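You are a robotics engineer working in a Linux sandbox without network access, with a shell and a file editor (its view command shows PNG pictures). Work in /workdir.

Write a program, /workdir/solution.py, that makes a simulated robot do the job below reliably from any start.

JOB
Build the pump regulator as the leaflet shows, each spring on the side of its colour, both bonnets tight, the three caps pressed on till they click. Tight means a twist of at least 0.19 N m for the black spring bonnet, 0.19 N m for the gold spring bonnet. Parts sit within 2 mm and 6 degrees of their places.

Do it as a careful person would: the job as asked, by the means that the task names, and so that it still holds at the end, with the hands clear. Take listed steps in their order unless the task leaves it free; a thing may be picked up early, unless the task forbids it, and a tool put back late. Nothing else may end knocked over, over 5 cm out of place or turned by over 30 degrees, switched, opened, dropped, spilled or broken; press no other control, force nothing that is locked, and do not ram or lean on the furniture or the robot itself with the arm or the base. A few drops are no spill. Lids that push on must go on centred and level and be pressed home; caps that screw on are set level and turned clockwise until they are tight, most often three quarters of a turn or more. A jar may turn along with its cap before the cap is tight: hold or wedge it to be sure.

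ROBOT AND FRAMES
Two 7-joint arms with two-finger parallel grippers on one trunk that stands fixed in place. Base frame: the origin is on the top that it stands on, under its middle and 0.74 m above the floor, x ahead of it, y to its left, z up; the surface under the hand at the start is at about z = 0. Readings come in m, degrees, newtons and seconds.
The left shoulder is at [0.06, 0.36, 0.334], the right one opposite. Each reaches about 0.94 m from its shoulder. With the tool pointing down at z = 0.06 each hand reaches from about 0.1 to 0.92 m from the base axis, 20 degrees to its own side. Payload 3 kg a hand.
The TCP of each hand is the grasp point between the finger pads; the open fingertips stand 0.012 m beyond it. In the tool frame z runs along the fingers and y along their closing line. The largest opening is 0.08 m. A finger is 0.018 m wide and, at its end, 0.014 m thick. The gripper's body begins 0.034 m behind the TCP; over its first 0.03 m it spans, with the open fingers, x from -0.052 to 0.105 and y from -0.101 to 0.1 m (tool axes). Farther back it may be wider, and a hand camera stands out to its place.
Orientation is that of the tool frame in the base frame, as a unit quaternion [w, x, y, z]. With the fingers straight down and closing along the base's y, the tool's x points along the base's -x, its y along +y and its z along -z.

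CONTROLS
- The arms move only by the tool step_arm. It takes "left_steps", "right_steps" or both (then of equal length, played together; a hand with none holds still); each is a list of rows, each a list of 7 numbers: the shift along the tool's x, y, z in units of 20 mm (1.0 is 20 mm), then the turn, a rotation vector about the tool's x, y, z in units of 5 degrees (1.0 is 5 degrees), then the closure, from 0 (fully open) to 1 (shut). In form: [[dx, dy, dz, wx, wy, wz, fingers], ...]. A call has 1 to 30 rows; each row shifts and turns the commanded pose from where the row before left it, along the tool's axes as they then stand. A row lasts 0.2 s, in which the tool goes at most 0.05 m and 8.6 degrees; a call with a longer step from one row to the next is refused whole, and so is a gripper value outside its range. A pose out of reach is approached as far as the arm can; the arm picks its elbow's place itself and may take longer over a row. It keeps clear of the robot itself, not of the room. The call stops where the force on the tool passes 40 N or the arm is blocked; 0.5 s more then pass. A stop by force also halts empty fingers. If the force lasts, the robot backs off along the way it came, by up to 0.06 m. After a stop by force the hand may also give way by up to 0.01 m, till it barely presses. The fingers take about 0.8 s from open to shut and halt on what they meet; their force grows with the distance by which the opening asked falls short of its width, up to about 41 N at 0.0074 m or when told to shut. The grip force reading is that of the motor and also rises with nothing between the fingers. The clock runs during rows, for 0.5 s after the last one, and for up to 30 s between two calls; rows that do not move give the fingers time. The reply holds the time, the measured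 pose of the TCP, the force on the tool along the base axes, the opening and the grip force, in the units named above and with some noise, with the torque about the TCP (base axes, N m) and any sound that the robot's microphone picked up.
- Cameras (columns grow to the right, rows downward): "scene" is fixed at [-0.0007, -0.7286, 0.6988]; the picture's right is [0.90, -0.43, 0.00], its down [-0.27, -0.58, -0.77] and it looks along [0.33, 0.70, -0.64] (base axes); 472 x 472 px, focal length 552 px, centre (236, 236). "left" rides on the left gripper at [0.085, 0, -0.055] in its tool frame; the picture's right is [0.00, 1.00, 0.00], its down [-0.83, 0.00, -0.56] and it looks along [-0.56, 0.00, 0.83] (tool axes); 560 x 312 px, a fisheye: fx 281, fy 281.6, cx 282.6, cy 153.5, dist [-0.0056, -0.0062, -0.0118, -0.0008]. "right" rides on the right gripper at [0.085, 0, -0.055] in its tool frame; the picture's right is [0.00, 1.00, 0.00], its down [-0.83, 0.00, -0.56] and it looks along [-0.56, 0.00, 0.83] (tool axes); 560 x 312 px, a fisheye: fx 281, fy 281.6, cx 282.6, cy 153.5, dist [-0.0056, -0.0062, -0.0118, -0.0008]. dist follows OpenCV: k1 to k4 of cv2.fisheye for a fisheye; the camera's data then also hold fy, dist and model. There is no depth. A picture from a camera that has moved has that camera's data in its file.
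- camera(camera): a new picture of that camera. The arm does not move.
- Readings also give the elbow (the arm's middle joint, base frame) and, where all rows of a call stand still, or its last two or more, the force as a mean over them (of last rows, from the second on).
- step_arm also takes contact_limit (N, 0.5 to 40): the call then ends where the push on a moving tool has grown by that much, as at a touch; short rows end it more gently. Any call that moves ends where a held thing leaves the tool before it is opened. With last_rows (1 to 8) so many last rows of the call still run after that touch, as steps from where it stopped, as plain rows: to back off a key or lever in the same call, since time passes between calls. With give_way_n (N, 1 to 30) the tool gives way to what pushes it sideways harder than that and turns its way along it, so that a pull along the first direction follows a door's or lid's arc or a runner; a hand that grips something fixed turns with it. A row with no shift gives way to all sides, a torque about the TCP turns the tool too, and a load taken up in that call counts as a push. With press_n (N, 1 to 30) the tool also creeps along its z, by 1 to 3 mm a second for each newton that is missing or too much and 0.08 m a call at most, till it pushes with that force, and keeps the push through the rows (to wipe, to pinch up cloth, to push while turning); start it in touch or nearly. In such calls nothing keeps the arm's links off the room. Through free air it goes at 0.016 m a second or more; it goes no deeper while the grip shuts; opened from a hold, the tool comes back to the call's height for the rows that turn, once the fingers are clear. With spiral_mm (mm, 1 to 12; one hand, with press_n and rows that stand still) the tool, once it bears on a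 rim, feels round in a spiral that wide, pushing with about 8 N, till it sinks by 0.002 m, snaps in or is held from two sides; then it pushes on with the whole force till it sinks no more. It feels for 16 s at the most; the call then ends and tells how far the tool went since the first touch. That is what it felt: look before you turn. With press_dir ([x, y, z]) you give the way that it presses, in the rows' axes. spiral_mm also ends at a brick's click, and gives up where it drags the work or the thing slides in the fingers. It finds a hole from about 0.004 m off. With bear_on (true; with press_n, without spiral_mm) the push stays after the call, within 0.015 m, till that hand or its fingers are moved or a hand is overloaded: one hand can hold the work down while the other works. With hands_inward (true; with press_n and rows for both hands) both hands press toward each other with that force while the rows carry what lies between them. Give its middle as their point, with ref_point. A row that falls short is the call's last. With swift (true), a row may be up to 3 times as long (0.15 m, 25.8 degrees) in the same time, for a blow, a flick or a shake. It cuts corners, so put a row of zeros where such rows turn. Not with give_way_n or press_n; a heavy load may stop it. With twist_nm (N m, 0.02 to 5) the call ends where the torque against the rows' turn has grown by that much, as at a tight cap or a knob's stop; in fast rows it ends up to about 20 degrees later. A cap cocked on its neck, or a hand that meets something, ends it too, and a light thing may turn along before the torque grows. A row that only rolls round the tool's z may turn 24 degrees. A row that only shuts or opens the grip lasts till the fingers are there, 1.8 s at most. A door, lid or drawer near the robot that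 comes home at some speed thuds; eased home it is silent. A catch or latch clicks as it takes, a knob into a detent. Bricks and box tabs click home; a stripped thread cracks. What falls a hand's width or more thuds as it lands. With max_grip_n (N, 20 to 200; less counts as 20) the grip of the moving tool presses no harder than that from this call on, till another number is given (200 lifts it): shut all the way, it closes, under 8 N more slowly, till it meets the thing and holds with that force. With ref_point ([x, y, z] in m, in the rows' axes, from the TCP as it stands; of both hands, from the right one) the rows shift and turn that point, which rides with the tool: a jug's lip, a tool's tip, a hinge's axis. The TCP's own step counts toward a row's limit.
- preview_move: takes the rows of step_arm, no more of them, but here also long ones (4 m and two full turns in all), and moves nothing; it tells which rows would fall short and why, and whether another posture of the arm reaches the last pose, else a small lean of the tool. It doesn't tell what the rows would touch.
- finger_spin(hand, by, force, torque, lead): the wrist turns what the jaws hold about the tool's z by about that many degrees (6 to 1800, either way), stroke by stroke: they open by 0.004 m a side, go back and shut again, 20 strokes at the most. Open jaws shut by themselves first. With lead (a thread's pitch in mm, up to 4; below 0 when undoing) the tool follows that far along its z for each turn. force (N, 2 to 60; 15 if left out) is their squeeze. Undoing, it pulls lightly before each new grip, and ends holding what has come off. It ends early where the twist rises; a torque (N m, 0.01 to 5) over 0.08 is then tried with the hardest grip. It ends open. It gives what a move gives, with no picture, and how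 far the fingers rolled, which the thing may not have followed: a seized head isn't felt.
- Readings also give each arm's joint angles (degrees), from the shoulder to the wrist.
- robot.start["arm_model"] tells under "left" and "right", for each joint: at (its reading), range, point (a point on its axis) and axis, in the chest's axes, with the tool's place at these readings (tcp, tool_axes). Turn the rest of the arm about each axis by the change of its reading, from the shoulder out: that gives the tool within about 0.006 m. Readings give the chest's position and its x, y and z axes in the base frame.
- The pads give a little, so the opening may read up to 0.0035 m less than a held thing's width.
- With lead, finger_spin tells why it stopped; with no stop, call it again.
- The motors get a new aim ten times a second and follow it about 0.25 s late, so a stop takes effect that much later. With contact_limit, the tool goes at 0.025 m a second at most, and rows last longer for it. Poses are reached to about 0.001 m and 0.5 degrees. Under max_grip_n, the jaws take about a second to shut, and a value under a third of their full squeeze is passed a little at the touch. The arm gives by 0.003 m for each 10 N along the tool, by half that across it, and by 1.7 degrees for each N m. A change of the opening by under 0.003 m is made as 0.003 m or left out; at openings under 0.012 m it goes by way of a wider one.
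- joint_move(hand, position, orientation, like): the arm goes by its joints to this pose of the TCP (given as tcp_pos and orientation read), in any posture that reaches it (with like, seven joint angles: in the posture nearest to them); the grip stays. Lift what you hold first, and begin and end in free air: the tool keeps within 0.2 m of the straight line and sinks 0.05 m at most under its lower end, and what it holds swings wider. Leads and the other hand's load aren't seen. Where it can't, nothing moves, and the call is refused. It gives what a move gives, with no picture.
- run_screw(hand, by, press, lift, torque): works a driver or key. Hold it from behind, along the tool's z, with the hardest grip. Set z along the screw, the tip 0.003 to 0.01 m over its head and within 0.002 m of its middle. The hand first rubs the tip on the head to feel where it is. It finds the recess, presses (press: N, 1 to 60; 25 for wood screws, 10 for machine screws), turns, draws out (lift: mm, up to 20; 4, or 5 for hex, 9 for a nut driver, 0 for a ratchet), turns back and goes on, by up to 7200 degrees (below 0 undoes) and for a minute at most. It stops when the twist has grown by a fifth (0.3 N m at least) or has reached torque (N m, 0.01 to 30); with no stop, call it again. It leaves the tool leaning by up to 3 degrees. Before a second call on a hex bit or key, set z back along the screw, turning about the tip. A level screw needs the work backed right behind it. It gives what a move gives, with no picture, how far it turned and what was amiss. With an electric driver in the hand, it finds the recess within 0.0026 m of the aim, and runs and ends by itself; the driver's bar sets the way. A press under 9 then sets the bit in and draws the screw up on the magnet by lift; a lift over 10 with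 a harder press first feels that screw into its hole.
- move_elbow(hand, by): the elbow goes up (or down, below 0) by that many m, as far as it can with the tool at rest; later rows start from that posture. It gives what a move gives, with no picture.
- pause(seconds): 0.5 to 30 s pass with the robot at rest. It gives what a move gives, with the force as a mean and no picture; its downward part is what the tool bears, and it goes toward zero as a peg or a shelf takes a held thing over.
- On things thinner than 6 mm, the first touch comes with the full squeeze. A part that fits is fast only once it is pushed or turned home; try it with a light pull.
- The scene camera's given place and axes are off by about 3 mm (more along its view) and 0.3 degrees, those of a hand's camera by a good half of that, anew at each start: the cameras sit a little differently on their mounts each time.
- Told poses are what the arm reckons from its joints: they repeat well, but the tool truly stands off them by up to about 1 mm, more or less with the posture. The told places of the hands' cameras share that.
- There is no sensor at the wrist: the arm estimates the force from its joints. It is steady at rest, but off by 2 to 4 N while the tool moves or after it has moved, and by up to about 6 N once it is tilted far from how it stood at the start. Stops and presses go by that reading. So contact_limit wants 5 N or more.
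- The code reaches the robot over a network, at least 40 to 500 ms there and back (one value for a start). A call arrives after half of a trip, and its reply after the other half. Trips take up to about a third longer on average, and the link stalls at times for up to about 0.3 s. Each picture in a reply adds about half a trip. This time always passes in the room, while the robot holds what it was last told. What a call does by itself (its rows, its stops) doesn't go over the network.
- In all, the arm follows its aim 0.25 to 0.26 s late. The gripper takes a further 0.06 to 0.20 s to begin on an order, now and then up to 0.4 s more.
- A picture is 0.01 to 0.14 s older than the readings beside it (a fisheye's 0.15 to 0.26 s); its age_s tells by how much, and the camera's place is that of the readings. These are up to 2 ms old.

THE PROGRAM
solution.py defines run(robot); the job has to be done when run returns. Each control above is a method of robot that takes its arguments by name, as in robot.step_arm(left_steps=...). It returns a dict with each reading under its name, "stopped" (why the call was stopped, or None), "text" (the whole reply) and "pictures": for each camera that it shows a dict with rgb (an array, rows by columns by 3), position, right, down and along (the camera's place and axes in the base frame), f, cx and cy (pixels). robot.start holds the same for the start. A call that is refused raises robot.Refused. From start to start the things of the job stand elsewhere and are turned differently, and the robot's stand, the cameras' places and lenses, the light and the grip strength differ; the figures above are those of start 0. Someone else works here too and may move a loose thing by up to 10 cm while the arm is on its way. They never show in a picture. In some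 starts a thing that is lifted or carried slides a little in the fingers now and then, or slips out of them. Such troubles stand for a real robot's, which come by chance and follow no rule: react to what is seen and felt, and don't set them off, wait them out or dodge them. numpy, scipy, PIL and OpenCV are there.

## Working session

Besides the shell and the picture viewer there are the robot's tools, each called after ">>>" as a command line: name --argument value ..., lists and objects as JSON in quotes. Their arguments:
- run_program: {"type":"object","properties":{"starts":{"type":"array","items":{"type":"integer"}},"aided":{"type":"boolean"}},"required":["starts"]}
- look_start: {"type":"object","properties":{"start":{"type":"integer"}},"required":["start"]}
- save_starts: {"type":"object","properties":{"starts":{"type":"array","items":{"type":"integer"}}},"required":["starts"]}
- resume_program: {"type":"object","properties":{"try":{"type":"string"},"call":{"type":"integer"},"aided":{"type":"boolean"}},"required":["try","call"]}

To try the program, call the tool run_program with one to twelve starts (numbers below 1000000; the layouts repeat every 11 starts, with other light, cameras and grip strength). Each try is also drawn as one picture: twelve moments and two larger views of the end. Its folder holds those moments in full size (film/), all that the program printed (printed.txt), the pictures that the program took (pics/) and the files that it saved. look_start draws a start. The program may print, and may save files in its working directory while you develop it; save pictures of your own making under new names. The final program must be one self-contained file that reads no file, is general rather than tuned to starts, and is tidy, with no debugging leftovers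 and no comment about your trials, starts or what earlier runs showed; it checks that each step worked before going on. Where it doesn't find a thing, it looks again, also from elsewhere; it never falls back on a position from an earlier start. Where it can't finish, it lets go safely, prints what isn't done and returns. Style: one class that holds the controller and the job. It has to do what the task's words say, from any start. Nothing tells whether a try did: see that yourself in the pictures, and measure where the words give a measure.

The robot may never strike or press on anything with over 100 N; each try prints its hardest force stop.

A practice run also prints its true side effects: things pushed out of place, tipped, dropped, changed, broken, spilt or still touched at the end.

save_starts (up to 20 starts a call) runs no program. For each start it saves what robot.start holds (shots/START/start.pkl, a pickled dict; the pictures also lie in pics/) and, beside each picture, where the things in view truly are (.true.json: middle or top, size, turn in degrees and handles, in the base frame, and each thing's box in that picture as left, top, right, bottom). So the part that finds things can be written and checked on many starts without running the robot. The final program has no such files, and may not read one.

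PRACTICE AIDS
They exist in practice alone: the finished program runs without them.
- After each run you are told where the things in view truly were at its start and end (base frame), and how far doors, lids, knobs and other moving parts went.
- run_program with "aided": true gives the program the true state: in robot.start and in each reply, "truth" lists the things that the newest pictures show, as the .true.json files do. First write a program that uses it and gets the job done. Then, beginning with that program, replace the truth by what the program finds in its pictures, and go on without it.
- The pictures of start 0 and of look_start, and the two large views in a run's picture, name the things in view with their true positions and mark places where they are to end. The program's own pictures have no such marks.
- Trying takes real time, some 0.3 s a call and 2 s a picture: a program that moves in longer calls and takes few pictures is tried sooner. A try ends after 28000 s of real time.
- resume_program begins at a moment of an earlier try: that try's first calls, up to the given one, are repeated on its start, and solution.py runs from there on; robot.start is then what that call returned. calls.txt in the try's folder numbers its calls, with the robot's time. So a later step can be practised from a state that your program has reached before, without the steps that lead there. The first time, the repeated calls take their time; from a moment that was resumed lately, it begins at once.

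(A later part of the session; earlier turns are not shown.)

```bash
cd /workdir && cat src/10_core.py
```

```text
class Assembler:
    """The controller of both arms and the job."""

    class Failed(Exception):
        """A step could not be done."""

    class Upset(Exception):
        """Something is not as it was thought to be, so the step begins again."""

    def __init__(self, robot):
        self.robot = robot
        self.now = robot.start
        self.closure = {hand: 0.0 for hand in SIDE}
        self.chain = {hand: self.read_chain(hand) for hand in SIDE}
        self.own = self.height_map(self.own_pieces())
        self.own_maps = [self.swollen(self.own, 2 * margin) for margin in MARGINS]
        self.cameras = {hand: dict(offset=np.zeros(3), turn=np.eye(3)) for hand in SIDE}
        self.bench = None
        self.things = []
        self.carriers = []
        self.body = None
        self.leaflet = None
        self.held = None
        self.active = None
        self.doubts = []
        self.misjudged = []
        self.blocked = []
        self.unfit = []
        self.stale = False
        self.clicked = False

    # ---------------------------------------------------------------- geometry

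    @staticmethod
    def unit(v):
        return v / np.linalg.norm(v, axis=-1, keepdims=True)

    @staticmethod
    def heading(angle):
        return np.array([np.cos(np.radians(angle)), np.sin(np.radians(angle)), 0.0])

    @staticmethod
    def bearing(v):
        return np.degrees(np.arctan2(v[..., 1], v[..., 0]))

    @staticmethod
    def wrap(angle, middle=0.0):
        return (angle - middle + 180) % 360 - 180 + middle

    @staticmethod
    def frame(yaw, tilt=0.0, roll=0.0):
        """Tool axes: leaning by tilt toward the heading yaw, and rolled about that heading."""
        angles = np.stack(np.broadcast_arrays(yaw, roll, 180.0 - np.asarray(tilt)), -1)
        return Rotation.from_euler('ZXY', angles, degrees=True).as_matrix()

    def angles(self, axes):
        yaw, roll, pitch = Rotation.from_matrix(axes).as_euler('ZXY', degrees=True).T
        return yaw, self.wrap(180 - pitch), roll

    def across(self, axis):
        """Two directions at right angles to an axis."""
        u = self.unit(np.cross(axis, UP if abs(axis[2]) < 0.7 else [1.0, 0.0, 0.0]))
        return u, np.cross(axis, u)

    def circle(self, centre, axis, radius, count=24):
        u, v = self.across(axis)
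        turn = np.arange(count)[:, None] * 2 * np.pi / count
        return centre + radius * (np.cos(turn) * u + np.sin(turn) * v)

    def hulls(self, thing, count=24):
        """The two rims of each cylinder that a part is made of, without what is sunk in a hole."""
        foot, axis, sunk = thing['foot'], thing['axis'], thing.get('sunk', 0)
        rim = self.circle(np.zeros(3), axis, MM, count)
        return [np.vstack([foot + axis * z * MM + radius * rim for z in (max(low, sunk), high)])
                for low, high, radius in PARTS[thing['kind']]['rings'] if high > sunk]

    @staticmethod
    def length(kind):
        return PARTS[kind]['rings'][-1][1] * MM

    @staticmethod
    def balance(kind):
        """The height of a part's centre of mass over its foot."""
        low, high, radius = np.transpose(PARTS[kind]['rings'])
        return np.average((low + high) / 2, weights=(high - low) * radius ** 2) * MM

    def safe_slant(self, kind):
        """By how many degrees a part may lean when it is let go, and still come to stand."""
        return min(17.5, 0.7 * np.degrees(np.arctan(PARTS[kind]['rings'][0][2] * MM / self.balance(kind))))

    def middle(self, thing):
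        return thing['foot'] + thing['axis'] * self.length(thing['kind']) / 2

    def block(self, place, x, y, z):
        """The corners of a box, given by its spans in mm about a place (centre and yaw)."""
        ahead, left = self.heading(place['yaw']), self.heading(place['yaw'] + 90)
        return np.array([place['centre'] + (a * ahead + b * left + c * UP) * MM for a in x for b in y for c in z])

    def port(self, side):
        """The foot of the body's red (1), middle (0) or green (-1) bore."""
        return self.body['centre'] + self.heading(self.body['yaw'] + 90) * side * 48 * MM

    # ---------------------------------------------------------------- kinematics

    def read_chain(self, hand):
        model, chest = self.robot.start['arm_model'][hand], np.array(self.robot.start['chest position'])
        return dict(zero=np.radians(model['at']), limits=np.radians(model['range']),
                    points=np.array(model['point']) + chest, axes=self.unit(np.array(model['axis'])),
                    tcp=np.array(model['tcp']) + chest,
                    tool=Rotation.from_matrix(np.array(model['tool_axes']).T).as_matrix())

    def shoulder(self, hand):
        return self.chain[hand]['points'][0] * [1, 1, 0]

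    def forward(self, hand, joints):
        """For rows of joint angles: the tool's pose and a point and the direction of each joint's axis."""
        chain = self.chain[hand]
        turn, shift = np.tile(np.eye(3), (len(joints), 1, 1)), np.zeros((len(joints), 3))
        points, axes = [], []
        for j in range(7):
            points.append(turn @ chain['points'][j] + shift)
            axes.append(turn @ chain['axes'][j])
            step = np.outer(joints[:, j] - chain['zero'][j], chain['axes'][j])
            turn = turn @ Rotation.from_rotvec(step).as_matrix()
            shift = points[-1] - turn @ chain['points'][j]
        return turn @ chain['tcp'] + shift, turn @ chain['tool'], np.stack(points, 1), np.stack(axes, 1)

    def inverse(self, hand, places, frames):
        """Elbow-up joint angles for tool poses, and by how many degrees they keep off their limits."""
        limits, side = self.chain[hand]['limits'], SIDE[hand]
        azimuth = self.bearing(places - self.shoulder(hand))
        roll = self.wrap(side * (self.bearing(frames[:, :, 1]) - 90 - azimuth), -45)
        joints = np.tile([0.0, 10, 0, 135, 0, 35, 0], (len(places), 1))
        joints[:, 0], joints[:, 6] = -side * azimuth, roll
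        joints = np.radians(joints)
        for _ in range(40):
            tcp, tool, points, axes = self.forward(hand, joints)
            twist = Rotation.from_matrix(frames @ tool.transpose(0, 2, 1)).as_rotvec()
            error = np.hstack([places - tcp, 0.3 * twist])
            slopes = np.concatenate([np.cross(axes, tcp[:, None] - points), 0.3 * axes], 2)
            gram = slopes.transpose(0, 2, 1) @ slopes + 2e-4 * np.eye(6)
            step = (slopes @ np.linalg.solve(gram, error[..., None]))[..., 0]
            step *= np.minimum(1, 0.3 / (np.abs(step).max(1, keepdims=True) + 1e-9))
            joints = np.clip(joints + step, limits[:, 0] + 0.02, limits[:, 1] - 0.02)
        slack = np.degrees(np.minimum(joints - limits[:, 0], limits[:, 1] - joints).min(1))
        return joints, np.where(np.linalg.norm(error, axis=1) < 0.002, slack, -1.0)

    # ---------------------------------------------------------------- room to move

    @staticmethod
    def cells(points):
        index = np.round((points[..., :2] - MAP_CORNER) / MAP_CELL).astype(np.int32)
        return np.clip(index, 0, np.array(MAP_SHAPE) - 1)

    def at_points(self, heights, points):
        index = self.cells(points)
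        return heights[index[..., 0], index[..., 1]]

    def column(self, centre, radius, top):
        return np.vstack([self.circle(centre + z * UP, UP, radius) for z in (0, top)])

    def own_pieces(self):
        """Convex pieces of the robot's post and of the feet of its arms."""
        pieces = [self.block(ORIGIN, (-120, 63), (-32, 32), (0, 106)),
                  self.column(np.zeros(3), 0.05, 0.05), self.column(np.array([-0.012, 0, 0]), 0.027, 0.45)]
        for hand in SIDE:
            foot = self.shoulder(hand)
            pieces += [self.block(dict(centre=foot, yaw=0.0), (-160, 0), (-97, 97), (0, 90)),
                       self.column(foot, 0.076, 0.14), self.column(foot, 0.06, 0.3)]
        return pieces

    def fixed_pieces(self):
        """Convex pieces of the carriers and of the regulator's body."""
        pieces = [self.block(carrier, (-75, 75), (-20, 20), (0, 18)) for carrier in self.carriers]
        if self.body:
            pieces += [self.column(bolt, 0.007, 0.018) for bolt in self.block(self.body, (-35, 35), (-101, 101), (0,))]
            pieces += [self.block(self.body, (-45, 45), (-111, 111), (0, 10)),
                       self.block(self.body, (-28, 28), (-78, 78), (0, 68)),
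                       self.column(self.port(1), 0.013, 0.078), self.column(self.port(-1), 0.013, 0.078)]
        return pieces

    def height_map(self, pieces):
        heights = np.zeros(MAP_SHAPE, np.float32)
        for piece in sorted(pieces, key=lambda corners: corners[:, 2].max()):
            outline = cv2.convexHull(np.ascontiguousarray(self.cells(piece)[:, ::-1]))
            cv2.fillConvexPoly(heights, outline, float(piece[:, 2].max()))
        return heights

    def relief(self, skip=None):
        """The height map of all that is known to stand on the bench, but for one part."""
        pieces = self.fixed_pieces()
        for thing in self.things:
            if thing is not skip:
                pieces += self.hulls(thing)
        if self.leaflet:
            pieces += [self.block(self.leaflet, (x, 200), (-213, 213), (0, min(270, (x + 6) * 1.45)))
                       for x in range(-2, 196, 4)]
        return self.height_map(pieces)

    @staticmethod
    def swollen(heights, margin):
        """A height map with all things grown by a margin; the bare bench stays as it is."""
        size = 2 * int(round(margin / MAP_CELL)) + 1
        wide = cv2.dilate(heights, cv2.getStructuringElement(cv2.MORPH_ELLIPSE, (size, size)))
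        return np.where(wide > 0, wide + margin, 0)

    @staticmethod
    def hand_points(opening):
        """Points on the hand's faces, in the tool frame."""
        half = opening / MM / 2
        prisms = [(-width, width, outline, 11) for width, outline in HAND]
        for sign in (1, -1):
            prisms += [(sign * half, sign * (half + 14), [(-9, 12), (9, 12), (9, -9), (-9, -9)], 7),
                       (sign * (half + 12), sign * (half + 27), [(-10, -20), (10, -20), (10, -34), (-10, -34)], 10)]
        points = []
        for left, right, outline, pitch in prisms:
            corners = np.array(outline, float)
            rim = np.vstack([np.linspace(a, b, int(np.linalg.norm(b - a) / pitch) + 1, endpoint=False)
                             for a, b in zip(corners, np.roll(corners, -1, 0))])
            points += [np.insert(rim, 1, y, 1) for y in np.linspace(left, right, int(abs(right - left) / pitch) + 2)]
            points += [np.insert((rim[::2] + corners.mean(0)) / 2, 1, y, 1) for y in (left, right)]
        return np.vstack(points) * MM

    def arm_points(self, hand, joints):
        """Points on the underside of the wrist and forearm, for rows of joint angles."""
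        tcp, tool, points, axes = self.forward(hand, joints)
        elbow, wrist, pin = points[:, 3], points[:, 5], axes[:, 5]
        centres = [tcp - 0.207 * tool[:, :, 2], wrist + 0.06 * pin, wrist - 0.06 * pin]
        centres += [wrist + share * (elbow - wrist) for share in (0.25, 0.5, 0.75)]
        ball = np.vstack([self.circle(-UP * np.sin(dip), UP, np.cos(dip), 14) for dip in (0, 0.5, 0.9, 1.3)])
        return np.concatenate([centre[:, None] + 0.062 * ball for centre in centres], 1)

    def depth_in(self, heights, points):
        """By how much each set of points has to rise to be clear of a height map."""
        return (self.at_points(heights, points) - points[..., 2]).max(-1)

    def clearance(self, maps, points):
        """The widest of the margins that each set of points keeps."""
        return np.max([np.where(self.depth_in(heights, points) < 0, margin, 0)
                       for margin, heights in zip(MARGINS, maps)], 0)

    # ---------------------------------------------------------------- motion

    def pose(self, hand):
        w, x, y, z = self.now[hand + '_orientation']
        return np.array(self.now[hand + '_tcp_pos']), Rotation.from_quat([x, y, z, w]).as_matrix()

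    def opening(self, hand):
        return self.now[hand + '_grip_width']

    def force(self, hand):
        return np.array(self.now[hand + '_contact_force'])

    def rows(self, hand, poses, step, turn=8.0):
        """Rows that lead from the present pose through the given ones."""
        place, axes = self.pose(hand)
        rows = []
        for goal, goal_axes in poses:
            spin = Rotation.from_matrix(axes.T @ goal_axes).as_rotvec()
            count = max(1, int(np.ceil(max(np.linalg.norm(goal - place) / step,
                                           np.degrees(np.linalg.norm(spin)) / turn))))
            for k in range(count):
                tool = axes @ Rotation.from_rotvec(spin * k / count).as_matrix()
                shift = tool.T @ (goal - place) / count / 0.02
                rows.append([*shift.tolist(), *(np.degrees(spin) / count / 5).tolist(), self.closure[hand]])
            place, axes = goal, goal_axes
        return rows

    def still(self, hand, count=1):
        return [[0.0] * 6 + [self.closure[hand]]] * count

    def note(self, reply):
        """Takes in the readings of a call; raises Upset if the held part has left the fingers."""
        self.now = reply
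        log('   heard', reply['heard']) if reply.get('heard') else None
        self.clicked |= any(sound in str(reply.get('heard')) for sound in ('snap', 'click'))
        if self.held and self.opening(self.active) < 0.003:
            log('LOST', self.held['kind'], self.pose(self.active)[0], reply['stopped'])
            self.held = None
            self.doubts.append(self.pose(self.active)[0])
            raise self.Upset('the part has slipped out')

    def play(self, hand, rows, **options):
        """Runs rows; returns why they were stopped, or None."""
        for first in range(0, len(rows), 30):
            self.note(self.robot.step_arm(**{hand + '_steps': rows[first:first + 30]}, **options))
            if self.now['stopped']:
                return self.now['stopped']
        return None

    def move(self, hand, place, axes=None, step=0.02, **options):
        axes = self.pose(hand)[1] if axes is None else axes
        return self.play(hand, self.rows(hand, [(place, axes)], step), **options)

    def settle(self, hand, place, axes, within=0.6 * MM):
        """Takes out what the arm lags behind a pose in free air."""
        for _ in range(2):
            at, tool = self.pose(hand)
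            askew = np.degrees(Rotation.from_matrix(tool.T @ axes).magnitude())
            if np.linalg.norm(at - place) < within and askew < 0.6:
                break
            self.move(hand, place, axes, 0.01)

    def set_jaws(self, hand, opening, **options):
        self.closure[hand] = float(np.clip(1 - opening / 0.08, 0, 1))
        self.play(hand, self.still(hand), **options)

    def route(self, hand, goal, goal_axes):
        """Poses that swing the tool about its shoulder to a goal, no higher than the bench's things ask."""
        start, axes = self.pose(hand)
        yaw, tilt, roll = np.transpose([self.angles(axes), self.angles(goal_axes)])
        base, side = self.shoulder(hand), SIDE[hand]
        reach = [np.linalg.norm((p - base)[:2]) for p in (start, goal)]
        azimuth = np.array([self.bearing(p - base) for p in (start, goal)])
        wrist = self.wrap(side * (yaw - azimuth), np.array([self.now[hand + '_joint angles'][6], -45]))
        count = int(min(22, max(np.linalg.norm(goal - start) / 0.045, np.ptp(wrist) / 16,
                                np.ptp(azimuth) / 8, np.ptp(tilt) / 8))) + 1
        share = np.linspace(0, 1, 3 * count + 1)
        swing, radius, wrist, tilt, roll, level = (np.interp(share, (0, 1), ends) for ends in
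                                                   (azimuth, reach, wrist, tilt, roll, (start[2], goal[2])))
        if count > 4:
            radius = np.maximum(radius, np.interp(share, (0, 0.2, 0.8, 1), (reach[0], 0.31, 0.31, reach[1])))
        places = base + radius[:, None] * np.array([self.heading(a) for a in swing])
        frames = self.frame(swing + side * wrist, tilt, roll)
        points = self.hand_points(max(self.opening(hand), 0.08 * (1 - self.closure[hand])))
        if self.held:
            points = np.vstack([points, *self.hulls(self.held)])
        wide = self.swollen(self.relief(), 0.016)
        cloud = places[:, None] + points @ frames.transpose(0, 2, 1)
        need = np.maximum(level, self.depth_in(np.maximum(wide, np.minimum(self.own_maps[-1], 0.15)), cloud) + 0.008)
        need = np.max([np.pad(need, 3, 'edge')[k:k + len(need)] for k in range(7)], 0)
        places[:, 2] = np.minimum(np.maximum.accumulate(need), np.maximum.accumulate(need[::-1])[::-1])
        places, frames = places[::3], frames[::3]
        joints, _ = self.inverse(hand, places, frames)
        places[:, 2] += max(0.0, self.depth_in(wide, self.arm_points(hand, joints)).max())
        return list(zip(places, frames)) + [(goal, goal_axes)]

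    def reachable(self, hand, poses):
        try:
            reply = self.robot.preview_move(**{hand + '_steps': self.rows(hand, poses, 9.0, 179.0)})
        except self.robot.Refused:
            return False
        log('   preview', len(poses), reply['text'][:130].replace('\n', ' ')) if 'fall short' in reply['text'] else None
        return not any('fall short' in key for key in reply)

    def travel(self, hand, goal, axes):
        """Takes the tool to a pose in free air."""
        poses = self.route(hand, goal, axes)
        stop = self.play(hand, self.rows(hand, poses, 0.03 if self.held else 0.045))
        miss = np.linalg.norm(self.pose(hand)[0] - goal)
        log('travel', hand, goal, np.round(self.angles(axes)), 'top', round(max(p[2] for p, _ in poses), 3), 'miss', round(miss, 4), stop, self.now[hand + '_joint angles'])
        return stop is None and miss < 0.012

    def swing(self, hand, x, y, z, yaw):
        """Goes by the joints to a pose high over the hand's own side, and arrives with the elbow up."""
        place, axes = np.array([x, SIDE[hand] * y, z]), self.frame(SIDE[hand] * yaw)
        joints = np.degrees(self.inverse(hand, place[None], axes[None])[0][0])
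        try:
            self.note(self.robot.joint_move(hand=hand, position=place.tolist(), like=joints.tolist(),
                                            orientation=np.roll(Rotation.from_matrix(axes).as_quat(), 1).tolist()))
        except self.robot.Refused:
            self.travel(hand, place, axes)
        log('swing', hand, self.now[hand + '_joint angles'], self.now['stopped'], self.now['t'])

    def retire(self, hand, station=READY):
        """Takes a hand up and out of the work, and on to a station."""
        for _ in range(2):
            if self.travel(hand, np.array(READY[:3]) * [1, SIDE[hand], 1], self.frame(0.0)):
                break
        self.swing(hand, *station)

    def use(self, hand):
        """Parks the other hand and brings this one out; straightens its arm if the elbow has drifted aside."""
        if self.active != hand:
            if self.active:
                self.retire(self.active, PARKED)
            self.active = hand
            self.body = self.cameras[hand].get('body', self.body)
            self.swing(hand, *READY)
        elif abs(self.now[hand + '_joint angles'][2]) > 40 and not self.held:
            self.retire(hand)

    # ---------------------------------------------------------------- grasps

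    def stance(self, thing):
        rise = thing['axis'][2]
        return 'upright' if rise > 0.95 else 'inverted' if rise < -0.95 else 'lying'

    @staticmethod
    def tip_reach(lean):
        """How far the corner of a leaning finger stands beyond the grasp point."""
        return (12 * np.cos(np.radians(lean)) + 9 * np.sin(np.radians(abs(lean)))) * MM

    def grasp_options(self, thing):
        """Ways to take a part: (cost, grasp point, (yaw, tilt, roll), jaw opening)."""
        if self.stance(thing) == 'lying':
            return self.side_grasps(thing) + self.end_grasps(thing)
        part, options = PARTS[thing['kind']], []
        widest = 2 * MM * max(ring[2] for ring in part['rings'])
        if self.stance(thing) == 'upright':
            tips = thing['foot'] + thing['axis'] * (part['grip'] - 12) * MM
            tilts = {tilt: 0 if tilt == 0 else 4 + abs(tilt) / 12
                     for tilt in (0, 10, -10, 18, -18, 26, -26, 33, -33, -41, -50, -56)}
        else:
            low, high, _ = max(part['rings'], key=lambda ring: ring[2])
            tips = thing['foot'] + thing['axis'] * min(high - 1.5, low + 16) * MM
            tilts = {33: 0, 27: 2, -48: 0, -42: 2, 0: 12}
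        for yaw in range(0, 360, 10):
            for tilt, cost in tilts.items():
                for shift in (0, 0.004, -0.004):
                    point = tips + UP * self.tip_reach(tilt) + shift * self.heading(yaw)
                    for gap, extra in ((0.016, 0.0), (0.008, 0.7)):
                        options.append((cost + extra + 300 * abs(shift), point, (yaw, tilt, 0), widest + gap))
        return options

    def side_grasps(self, thing):
        """Grasps across a lying part; those that let it be stood up cost least."""
        part, length, axis, options = PARTS[thing['kind']], self.length(thing['kind']), thing['axis'], []
        widest = 2 * MM * max(ring[2] for ring in part['rings'])
        best = max(0.017, min(part['grip'] * MM - 0.004, length * 0.68))
        hull = np.vstack(self.hulls(thing, 12))
        stations = {best: 0.0, **({length * 0.5: 1.5, length * 0.3: 3.0} if length > 0.03 else {length + 0.003: 1.5})}
        slants = np.radians(self.safe_slant(thing['kind']) - 1) * np.array([[0.0], [0.5], [1.0]])
        for gap, extra in ((0.024, 0.0), (0.012, 0.7)):
            points = self.hand_points(widest + gap)
            fingers = points[points[:, 2] > -0.01]
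            for sign, lean, roll in ((s, l, r) for s in (1, -1) for r in (0, 8, -8, 15, -15, 22, -22)
                                     for l in (50, 45, 39, 33, 27, 20, 10, 0, -10, -20, -32)):
                angles = (self.bearing(-sign * axis), sign * lean, roll)
                axes, back = self.frame(*angles), self.frame(angles[0], 0, roll)[:, 2]
                ups = np.cos(slants) * axis + np.sin(slants) * self.unit(axis * (axes[:, 2] @ axis) - axes[:, 2])
                lowest = (points @ (ups @ axes).T).min(0)
                for station, cost in stations.items():
                    point = thing['foot'] + axis * station
                    rise = max(0.0, 0.002 - (point[2] + (fingers @ axes[2]).min())) / -back[2]
                    point = point - rise * back
                    if rise < self.tip_reach(lean) - 0.0035 and ((hull - point) @ axes[:, 2]).min() > -0.032:
                        stands = lowest - ((hull - point) @ ups.T).min(0) > 0.002
                        cost += 1.2 * stands.argmax() + abs(lean - 40) / 15 if stands.any() and lean > 15 else 10 + abs(lean) / 20
                        options.append((cost + extra + abs(roll) / 8, point, angles, widest + gap))
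        return options

    def end_grasps(self, thing):
        """Grasps from end to end of a lying part, good for carrying it elsewhere."""
        rings = PARTS[thing['kind']]['rings']
        span, tips = rings[-1][1] * MM, 0.002
        if span > 0.074:
            span, tips = rings[-1][0] * MM, self.middle(thing)[2] + (rings[-1][2] + 1.5) * MM
        centre = (thing['foot'] + thing['axis'] * span / 2) * [1, 1, 0]
        return [(13 + abs(tilt) / 10, centre + UP * (tips + self.tip_reach(tilt)),
                 (self.bearing(thing['axis']) + turn, tilt, 0), min(0.08, span + 0.014))
                for turn in (90, -90) for tilt in (0, 10, -10, 20, -20, -30)]

    def rank(self, options, heights, hands=tuple(SIDE)):
        """Yields (cost, hand, option) for those that keep clear of all things and are in reach, the best first."""
        maps = [self.swollen(heights, margin) for margin in MARGINS]
        options, waiting = sorted(options, key=lambda option: option[0]), []
        for first in range(0, len(options), 300):
            waiting = sorted(waiting + self.rate(options[first:first + 300], maps, hands), key=lambda entry: entry[0])
            bound = options[first + 300][0] + 4 if first + 300 < len(options) else np.inf
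            while waiting and waiting[0][0] <= bound:
                yield waiting.pop(0)

    def rate(self, options, maps, hands):
        places = np.array([option[1] for option in options])
        frames = self.frame(*np.transpose([option[2] for option in options]))
        openings = np.array([option[3] for option in options])
        room, own_room = np.zeros((2, len(options)))
        for opening in set(openings):
            chosen = openings == opening
            cloud = places[chosen, None] + self.hand_points(opening) @ frames[chosen].transpose(0, 2, 1)
            room[chosen], own_room[chosen] = self.clearance(maps, cloud), self.clearance(self.own_maps, cloud)
        free, rated = np.flatnonzero((room > 0) & (own_room > 0)), []
        for hand in hands if len(free) else ():
            joints, slack = self.inverse(hand, places[free], frames[free])
            slack = np.minimum(slack, self.inverse(hand, places[free] + 0.06 * UP, frames[free])[1])
            links = self.arm_points(hand, joints)
            crowding = (self.at_points(self.own, links) > links[..., 2]).mean(1)
            for k, spare, arm, crowded in zip(free, slack, self.clearance(maps, links), crowding):
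                if spare > 0 and arm > 0.005:
                    cost = options[k][0] + 0.016 / room[k] + 0.016 / arm + 0.016 / own_room[k]
                    cost += 12 / (min(spare, 30) + 2) + 30 * crowded + (0.5 if hand != self.active else 0)
                    rated.append((cost, hand, options[k]))
                    OWN[hand, id(options[k])] = (own_room[k], round(crowded, 3), round(spare))
        return rated

    def choose(self, options, heights, hands=tuple(SIDE), hover=0.06, suits=None):
        """The best option that suits and that the robot confirms, as (hand, point, axes, opening); or None."""
        refused = list(self.blocked)
        for cost, hand, option in self.rank(options, heights, hands):
            _, point, angles, opening = option
            if any(hand == h and np.abs(self.wrap(np.subtract(angles, a))).max() < span
                   and np.linalg.norm(point - p) < 0.02 for h, p, a, span in refused):
                continue
            axes = self.frame(*angles)
            if suits and not suits(point, axes):
                refused.append((hand, point, angles, 5))
                continue
            self.use(hand)
            log('  try', round(cost, 1), hand, point, np.round(angles), opening, OWN[hand, id(option)])
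            if self.reachable(hand, self.route(hand, point + hover * UP, axes) + [(point, axes)]):
                log('chosen', 'after', len(refused))
                return hand, point, axes, opening
            refused.append((hand, point, angles, 5))
            if len(refused) > 60:
                break
        return None

    def holding_tilt(self, rise):
        """The tool's tilts, from -80 to 80 degrees, and by how much each leaves the held axis off a rise."""
        tilts = np.arange(-80, 80.1, 0.25)
        up = self.frame(0.0, tilts)[:, 2] @ self.held['axis']
        return tilts, np.abs(np.degrees(np.arcsin(np.clip(up, -1, 1))) - rise)

    def resting_options(self, hand):
        """Ways to set the held part down on a free spot: upright if the hand allows it, else lying."""
        hull, points = np.vstack(self.hulls(self.held)), self.hand_points(self.opening(hand))
        tilts, askew = self.holding_tilt(90)
        ups = self.frame(0.0, tilts)[:, 2]
        heights = -(hull @ ups.T).min(0)
        possible = heights + (points @ ups.T).min(0) > 0.0012
        if askew[possible].min(initial=180) > self.safe_slant(self.held['kind']):
            askew = self.holding_tilt(0)[1]
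        best = np.argmin(np.where(possible, askew + 0.01 * np.abs(tilts), 999))
        here, middle = self.pose(hand)[0], self.middle(self.held)
        standing = ups[best] @ self.held['axis'] > 0.9
        free = self.swollen(np.maximum(self.relief(), self.own), 0.045 if standing else 0.075)
        spots = []
        for x in np.arange(0.14, 0.55, 0.035):
            for y in np.arange(-0.49, 0.5, 0.035):
                spot = np.array([x, y, 0.0])
                apart = min(np.linalg.norm(spot - self.port(side)) for side in (1, 0, -1))
                if (self.depth_in(free, spot[None] + MM * UP) < 0 and apart > 0.125
                        and np.linalg.norm(spot - self.shoulder(hand)) > 0.33):
                    stretch = max(0.0, np.linalg.norm(spot - self.shoulder(hand)) - 0.6)
                    spots.append((8 * np.linalg.norm((spot - here)[:2]) + 5 * apart + 25 * stretch, spot))
        options = []
        for cost, spot in sorted(spots, key=lambda entry: entry[0])[:60]:
            for yaw in range(0, 360, 30):
                point = spot - self.frame(yaw, tilts[best]) @ middle * [1, 1, 0] + heights[best] * UP
                options.append((cost, point, (yaw, tilts[best], 0), min(0.08, self.opening(hand) + 0.016)))
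        return options

    def handy(self, thing, maps):
        """Tells whether a part would lie open to one of its best grasps."""
        options = sorted(self.grasp_options(thing), key=lambda option: -option[0])
        best = {round(option[2][0] / 90) % 4: option for option in options if option[0] < options[-1][0] + 2}
        return any(cost < option[0] + 6 for cost, _, option in self.rate(list(best.values()), maps, SIDE))
```

```bash
cd /workdir && cat src/20_see.py; cat src/99_dev.py
```

```text
    # ---------------------------------------------------------------- pictures

    def look(self, hand):
        self.note(self.robot.pause(seconds=0.5))
        reply = self.robot.camera(camera=hand)
        keep(self, hand, reply)
        return self.view(hand, reply['pictures'][hand])

    @staticmethod
    def lens_map(picture):
        """For each pixel of a view, where it lies in the fisheye picture."""
        lens = np.array([[picture['f'], 0, picture['cx']], [0, picture['fy'], picture['cy']], [0, 0, 1]])
        ideal = np.array([[VIEW_FOCUS, 0, VIEW_SIZE[0] / 2], [0, VIEW_FOCUS, VIEW_SIZE[1] / 2], [0, 0, 1]])
        return cv2.fisheye.initUndistortRectifyMap(lens, np.array(picture['dist'], float), np.eye(3), ideal,
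                                                   tuple(VIEW_SIZE.tolist()), cv2.CV_32FC1)

    def view(self, hand, picture):
        """A picture made ready for use: straightened, balanced and sorted by colour."""
        camera = self.cameras[hand]
        if 'lens' not in camera:
            camera['lens'] = self.lens_map(picture)
        rgb = cv2.remap(np.asarray(picture['rgb'], np.uint8), *camera['lens'], cv2.INTER_CUBIC)
        framed = cv2.remap(np.ones(picture['rgb'].shape[:2], np.uint8), *camera['lens'], cv2.INTER_NEAREST)
        at, tool = self.pose(hand)
        axes = Rotation.from_matrix(np.array([picture[key] for key in ('right', 'down', 'along')]).T).as_matrix()
        view = dict(hand=hand, at=at, tool=tool, place=(picture['position'] - at) @ tool, axes=tool.T @ axes)
        fingers = [at + piece @ tool.T for piece in self.finger_pieces(self.opening(hand))]
        view['clear'] = (cv2.erode(framed, np.ones((7, 7), np.uint8)) > 0) & ~self.cover(view, fingers, 3)
        view['robot'] = self.cover(view, self.own_pieces() + self.link_pieces(hand), 5)
        if 'bench' not in camera:
            area = self.cover(view, [self.block(ORIGIN, (100, 440), (-500, 550), (0,))]) & view['clear']
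            camera['bench'] = np.median(rgb[area] / (rgb[area].mean(1, keepdims=True) + 1), 0).astype(np.float32)
        shares = self.colour_shares(rgb / camera['bench'])
        return dict(view, rgb=rgb, shares={name: (255 * share).astype(np.uint8) for name, share in shares.items()})

    @classmethod
    def colour_shares(cls, rgb):
        """For each colour and for the bare bench, how much of each pixel shows it."""
        red, green, blue = cv2.split(cv2.GaussianBlur(rgb, (0, 0), 0.8))
        tint = 3 * np.dstack([red - green, green - blue]) / (red + green + blue + 12)[..., None]
        nearest = (tint @ cls.unit(np.array([COLOURS[name] for name in FAINTEST], np.float32)).T).argmax(2)
        strength = cv2.magnitude(tint[..., 0], tint[..., 1])
        share = np.clip(strength / np.array(list(FAINTEST.values()), np.float32)[nearest] - 0.5, 0, 1)
        shares = {name: share * (nearest == k) for k, name in enumerate(FAINTEST)}
        shares['blue'] = shares['grey'] * np.clip((strength - 0.41) / 0.18, 0, 1)
        shares['grey'] = shares['grey'] - shares['blue']
        return {**shares, 'bench': 1 - share}

    @staticmethod
    def finger_pieces(opening):
        half = opening / MM / 2
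        sections = [[(9, half, half + 14, 12), (10, half - 1, half + 16, -10)],
                    [(10, half + 2, half + 16, -8), (11, half + 10, half + 34, -34)]]
        return [np.array([(x, sign * y, z) for width, inner, outer, z in section for x in (-width, width)
                          for y in (inner, outer)]) * MM for section in sections for sign in (1, -1)]

    def link_pieces(self, looking):
        """Convex pieces round the links of both arms and round the other hand."""
        ball = np.vstack([self.circle(UP * np.sin(rise), UP, np.cos(rise), 8) for rise in (-1.1, -0.4, 0.4, 1.1)])
        pieces = []
        for hand in SIDE:
            tcp, _, points, _ = self.forward(hand, np.radians([self.now[hand + '_joint angles']]))
            links = [(points[0, 1], points[0, 3], 0.085)]
            if hand != looking:
                links += [(points[0, 3], points[0, 5], 0.08), (points[0, 5], tcp[0], 0.12)]
            pieces += [np.vstack([start + radius * ball, end + radius * ball]) for start, end, radius in links]
        return pieces

    def seen_from(self, view, points):
        """Points in the frame of a view's camera, its mounting error taken out."""
        camera = self.cameras[view['hand']]
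        local = ((points - view['at']) @ view['tool'] - camera['offset']) @ camera['turn']
        return (local - view['place']) @ view['axes']

    @staticmethod
    def flatten(local):
        return VIEW_FOCUS * local[..., :2] / np.maximum(local[..., 2:], 0.005) + VIEW_SIZE / 2

    def project(self, view, points):
        return self.flatten(self.seen_from(view, points))

    def outline(self, view, piece):
        """The convex outline of a piece in a view, cut off just before the camera."""
        local = self.seen_from(view, piece)
        front, back = local[local[:, 2] > 0.01], local[local[:, 2] <= 0.01]
        if len(back):
            share = (front[:, None, 2:] - 0.01) / (front[:, None, 2:] - back[:, 2:])
            front = np.vstack([front, (front[:, None] + share * (back - front[:, None])).reshape(-1, 3)])
        return cv2.convexHull(self.flatten(front).astype(np.float32))[:, 0] if len(front) > 2 else None

    def cover(self, view, pieces, margin=0):
        """The pixels that some pieces cover."""
        mask = np.zeros(VIEW_SIZE[::-1], np.uint8)
        for outline in (self.outline(view, piece) for piece in pieces):
            if outline is not None:
                cv2.fillPoly(mask, [np.round(outline).astype(np.int32)], 1)
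        return cv2.dilate(mask, cv2.getStructuringElement(cv2.MORPH_ELLIPSE, (2 * margin + 1,) * 2)) > 0

    @staticmethod
    def sample(image, pixels):
        pixels = pixels.astype(np.float32)
        return cv2.remap(image, pixels[..., 0], pixels[..., 1], cv2.INTER_LINEAR).astype(np.float32)

    # ---------------------------------------------------------------- fitting edges

    def rim_points(self, view, pieces, spacing=3.0):
        """Points along the joint outline of convex pieces, and its outward normals in the view."""
        outlines, points, normals = [self.outline(view, piece) for piece in pieces], [], []
        for piece, own in zip(pieces, outlines):
            if self.seen_from(view, piece)[:, 2].min() < 0.015:
                continue
            flat = self.project(view, piece).astype(np.float32)
            order = cv2.convexHull(flat, returnPoints=False)[:, 0]
            order = np.append(order, order[0])
            sides = np.diff(flat[order], axis=0)
            along = np.append(0, np.cumsum(np.linalg.norm(sides, axis=1)))
            stations = np.arange(spacing / 2, along[-1], max(spacing, along[-1] / 120))
            side = np.searchsorted(along, stations) - 1
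            spots = np.stack([np.interp(stations, along, values) for values in piece[order].T], 1)
            outward = self.unit(sides[side, ::-1] * [1, -1])
            beyond = self.project(view, spots) + 1.5 * outward
            bare = [all(other is own or other is None or cv2.pointPolygonTest(other, tuple(pixel), False) < 0
                        for other in outlines) for pixel in beyond]
            points.append(spots[bare])
            normals.append(outward[bare])
        return np.vstack([np.zeros((0, 3))] + points), np.vstack([np.zeros((0, 2))] + normals)

    def edge_response(self, view, pixels, normals, colour, offsets):
        """How much each offset along the normals looks like the edge of a thing of that colour."""
        line = pixels[:, None] + offsets[:, None] * normals[:, None]
        along = np.array([-1.5, 0, 1.5])[:, None, None, None] * (normals[:, ::-1] * [1, -1])[:, None]
        inner, outer = (sum(self.sample(view['rgb'], line + shift + step * normals[:, None]) for shift in along)
                        / self.cameras[view['hand']]['bench'] for step in (-1, 1))
        change = (inner - outer) / (inner.mean((1, 2), keepdims=True) + 40)
        bright = change.mean(2)
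        if colour in ('light', 'dark'):
            response = np.maximum(bright if colour == 'light' else -bright, 0)
        else:
            tint = -np.diff(change, axis=2)
            toward = tint @ self.unit(np.array(COLOURS[colour]))
            inside = self.sample(view['shares'][colour], line - 2 * normals[:, None]) / 255
            outside = self.sample(view['shares']['bench'], line + 3 * normals[:, None]).max(1, keepdims=True) / 255
            response = 2 * np.maximum(toward, 0) + (0.7 - 0.55 * outside) * np.abs(bright) * (colour == 'grey')
            response *= 0.2 + 0.8 * inside
        return response / (response.max(1, keepdims=True) + 0.06)

    def align(self, views, shapes, moves, hidden=()):
        """Fits shapes (pieces, colour) to the edges in views.

        moves(view) lists the widest motion that is tried in each direction, as a shift and a turn about the origin.
        Returns how much of each motion it took, and how much of the outline was found."""
        offsets, slopes, responses = np.arange(-24, 24.1, 0.25), [], []
        for view in views:
            usable = (view['clear'] & ~self.cover(view, hidden, 2)).astype(np.float32)
            motion = np.array(moves(view))
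            for pieces, colour in shapes:
                points, normals = self.rim_points(view, pieces)
                pixels = self.project(view, points)
                seen = self.sample(usable, pixels[None])[0] > 0.5 if len(points) else []
                if np.any(seen):
                    points, normals, pixels = points[seen], normals[seen], pixels[seen]
                    nudged = points + 0.01 * (motion[:, None, :3] + np.cross(motion[:, None, 3:], points))
                    slope = 100 * ((self.project(view, nudged) - pixels) * normals).sum(2)
                    slopes.append(np.vstack([slope, np.full(len(points), 0.8)]))
                    near = np.abs(offsets) < np.linalg.norm(slope, axis=0).max() + 3
                    responses.append(np.zeros((len(points), len(offsets)), np.float32))
                    responses[-1][:, near] = self.edge_response(view, pixels, normals, colour, offsets[near])
        if sum(len(response) for response in responses) < 12:
            return np.zeros(len(motion)), 0.0
        amounts, found = self.best_fit(np.hstack(slopes), np.vstack(responses), offsets)
        return amounts[:-1], found

    @staticmethod
    def best_fit(slopes, responses, offsets):
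        """The amounts of motion that carry most outline points onto edges: a wide search, then least squares."""
        def score(tries, blur):
            index = np.clip(np.round((tries @ slopes - offsets[0]) * 4).astype(int), 0, len(offsets) - 1)
            return cv2.GaussianBlur(responses, (0, 1), blur)[np.arange(len(responses)), index].mean(-1)

        dice, best = np.random.default_rng(0), np.zeros(len(slopes))
        for width, blur in ((1.0, 5.0), (0.5, 3.0), (0.25, 2.0), (0.12, 1.0)):
            tries = np.clip(best + width * dice.uniform(-1, 1, (800, len(best))), -1, 1)
            tries[0] = best
            best = tries[np.argmax(score(tries, blur) - 0.01 * (tries ** 2).sum(1))]
        for window in np.linspace(1.5, 0.9, 14):
            pull = responses ** 3 * np.exp(-0.5 * ((offsets - (best @ slopes)[:, None]) / window) ** 2)
            trust = pull.sum(1) + 1e-9
            weighted = slopes * trust / trust.max()
            best = np.linalg.solve(weighted @ slopes.T + 0.15 * np.eye(len(best)), weighted @ (pull @ offsets / trust))
        return best, float(score(best, 0.5))

    @staticmethod
    def shifts(size, *directions):
        return [np.append(size * np.asarray(direction), (0, 0, 0)) for direction in directions]

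    @staticmethod
    def turns(degrees, pivot, *axes):
        return [np.radians(degrees) * np.append(np.cross(pivot, axis), axis) for axis in axes]

    def fit(self, views, shapes, pivot, moves, hidden=()):
        """Aligns shapes that move as one; returns the pivot's shift, the turn and how much outline was found."""
        amounts, found = self.align(views, shapes, lambda view: moves, hidden)
        shift, spin = np.split(amounts @ moves, 2)
        return shift + np.cross(spin, pivot), Rotation.from_rotvec(spin).as_matrix(), found


np.set_printoptions(precision=4, suppress=True, linewidth=200)
OWN = {}
LOG = open('log.txt', 'w')
COUNT = [0]
def log(*a):
    print(*a, file=LOG, flush=True)

def keep(self, hand, reply):
    import pickle, sys
    COUNT[0] += 1
    f = sys._getframe(2)
    tag = f.f_code.co_name
    state = {k: getattr(self, k, None) for k in ('things', 'carriers', 'body', 'leaflet', 'held', 'stack')}
    state['cameras'] = {h: {k: v for k, v in c.items() if k != 'lens'} for h, c in self.cameras.items()}
    pickle.dump(dict(pic=reply['pictures'][hand], truth=reply.get('truth'), now={k: v for k, v in self.now.items() if k not in ('pictures', 'truth', 'text')}, hand=hand, tag=tag, state=state), open('s%03d_%s.pkl' % (COUNT[0], tag), 'wb'))
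    log('  [pic %d %s t=%s]' % (COUNT[0], tag, self.now['t']))
    self.truth = reply.get('truth')
    for t in self.truth or []: TRUTH.setdefault(t['name'], []).append((COUNT[0], t))

TRUTH = {}
def tell(self, *things):
    for thing in things:
        c = TRUTH.get(thing['kind'], [])[-6:]
        m = self.middle(thing)
        if c:
            n, t = min(c, key=lambda e: np.linalg.norm(m - e[1]['centre']) + 1e-3 * (COUNT[0] - e[0]))
            log('         truth', thing['kind'], self.stance(thing), m, 'err', np.round((m - t['centre']) * 1000, 1), 'tilt', t['tilt'], 'age', COUNT[0] - n)
        else:
            log('         known', thing['kind'], self.stance(thing), m)

def state(self, hand, tag):
    log('  ', tag, self.pose(hand)[0], 'F', self.force(hand), 'T', self.now[hand + '_torque'], 'w', self.opening(hand), self.now[hand + '_grasp_force'], self.now['stopped'], 't', self.now['t'])
```

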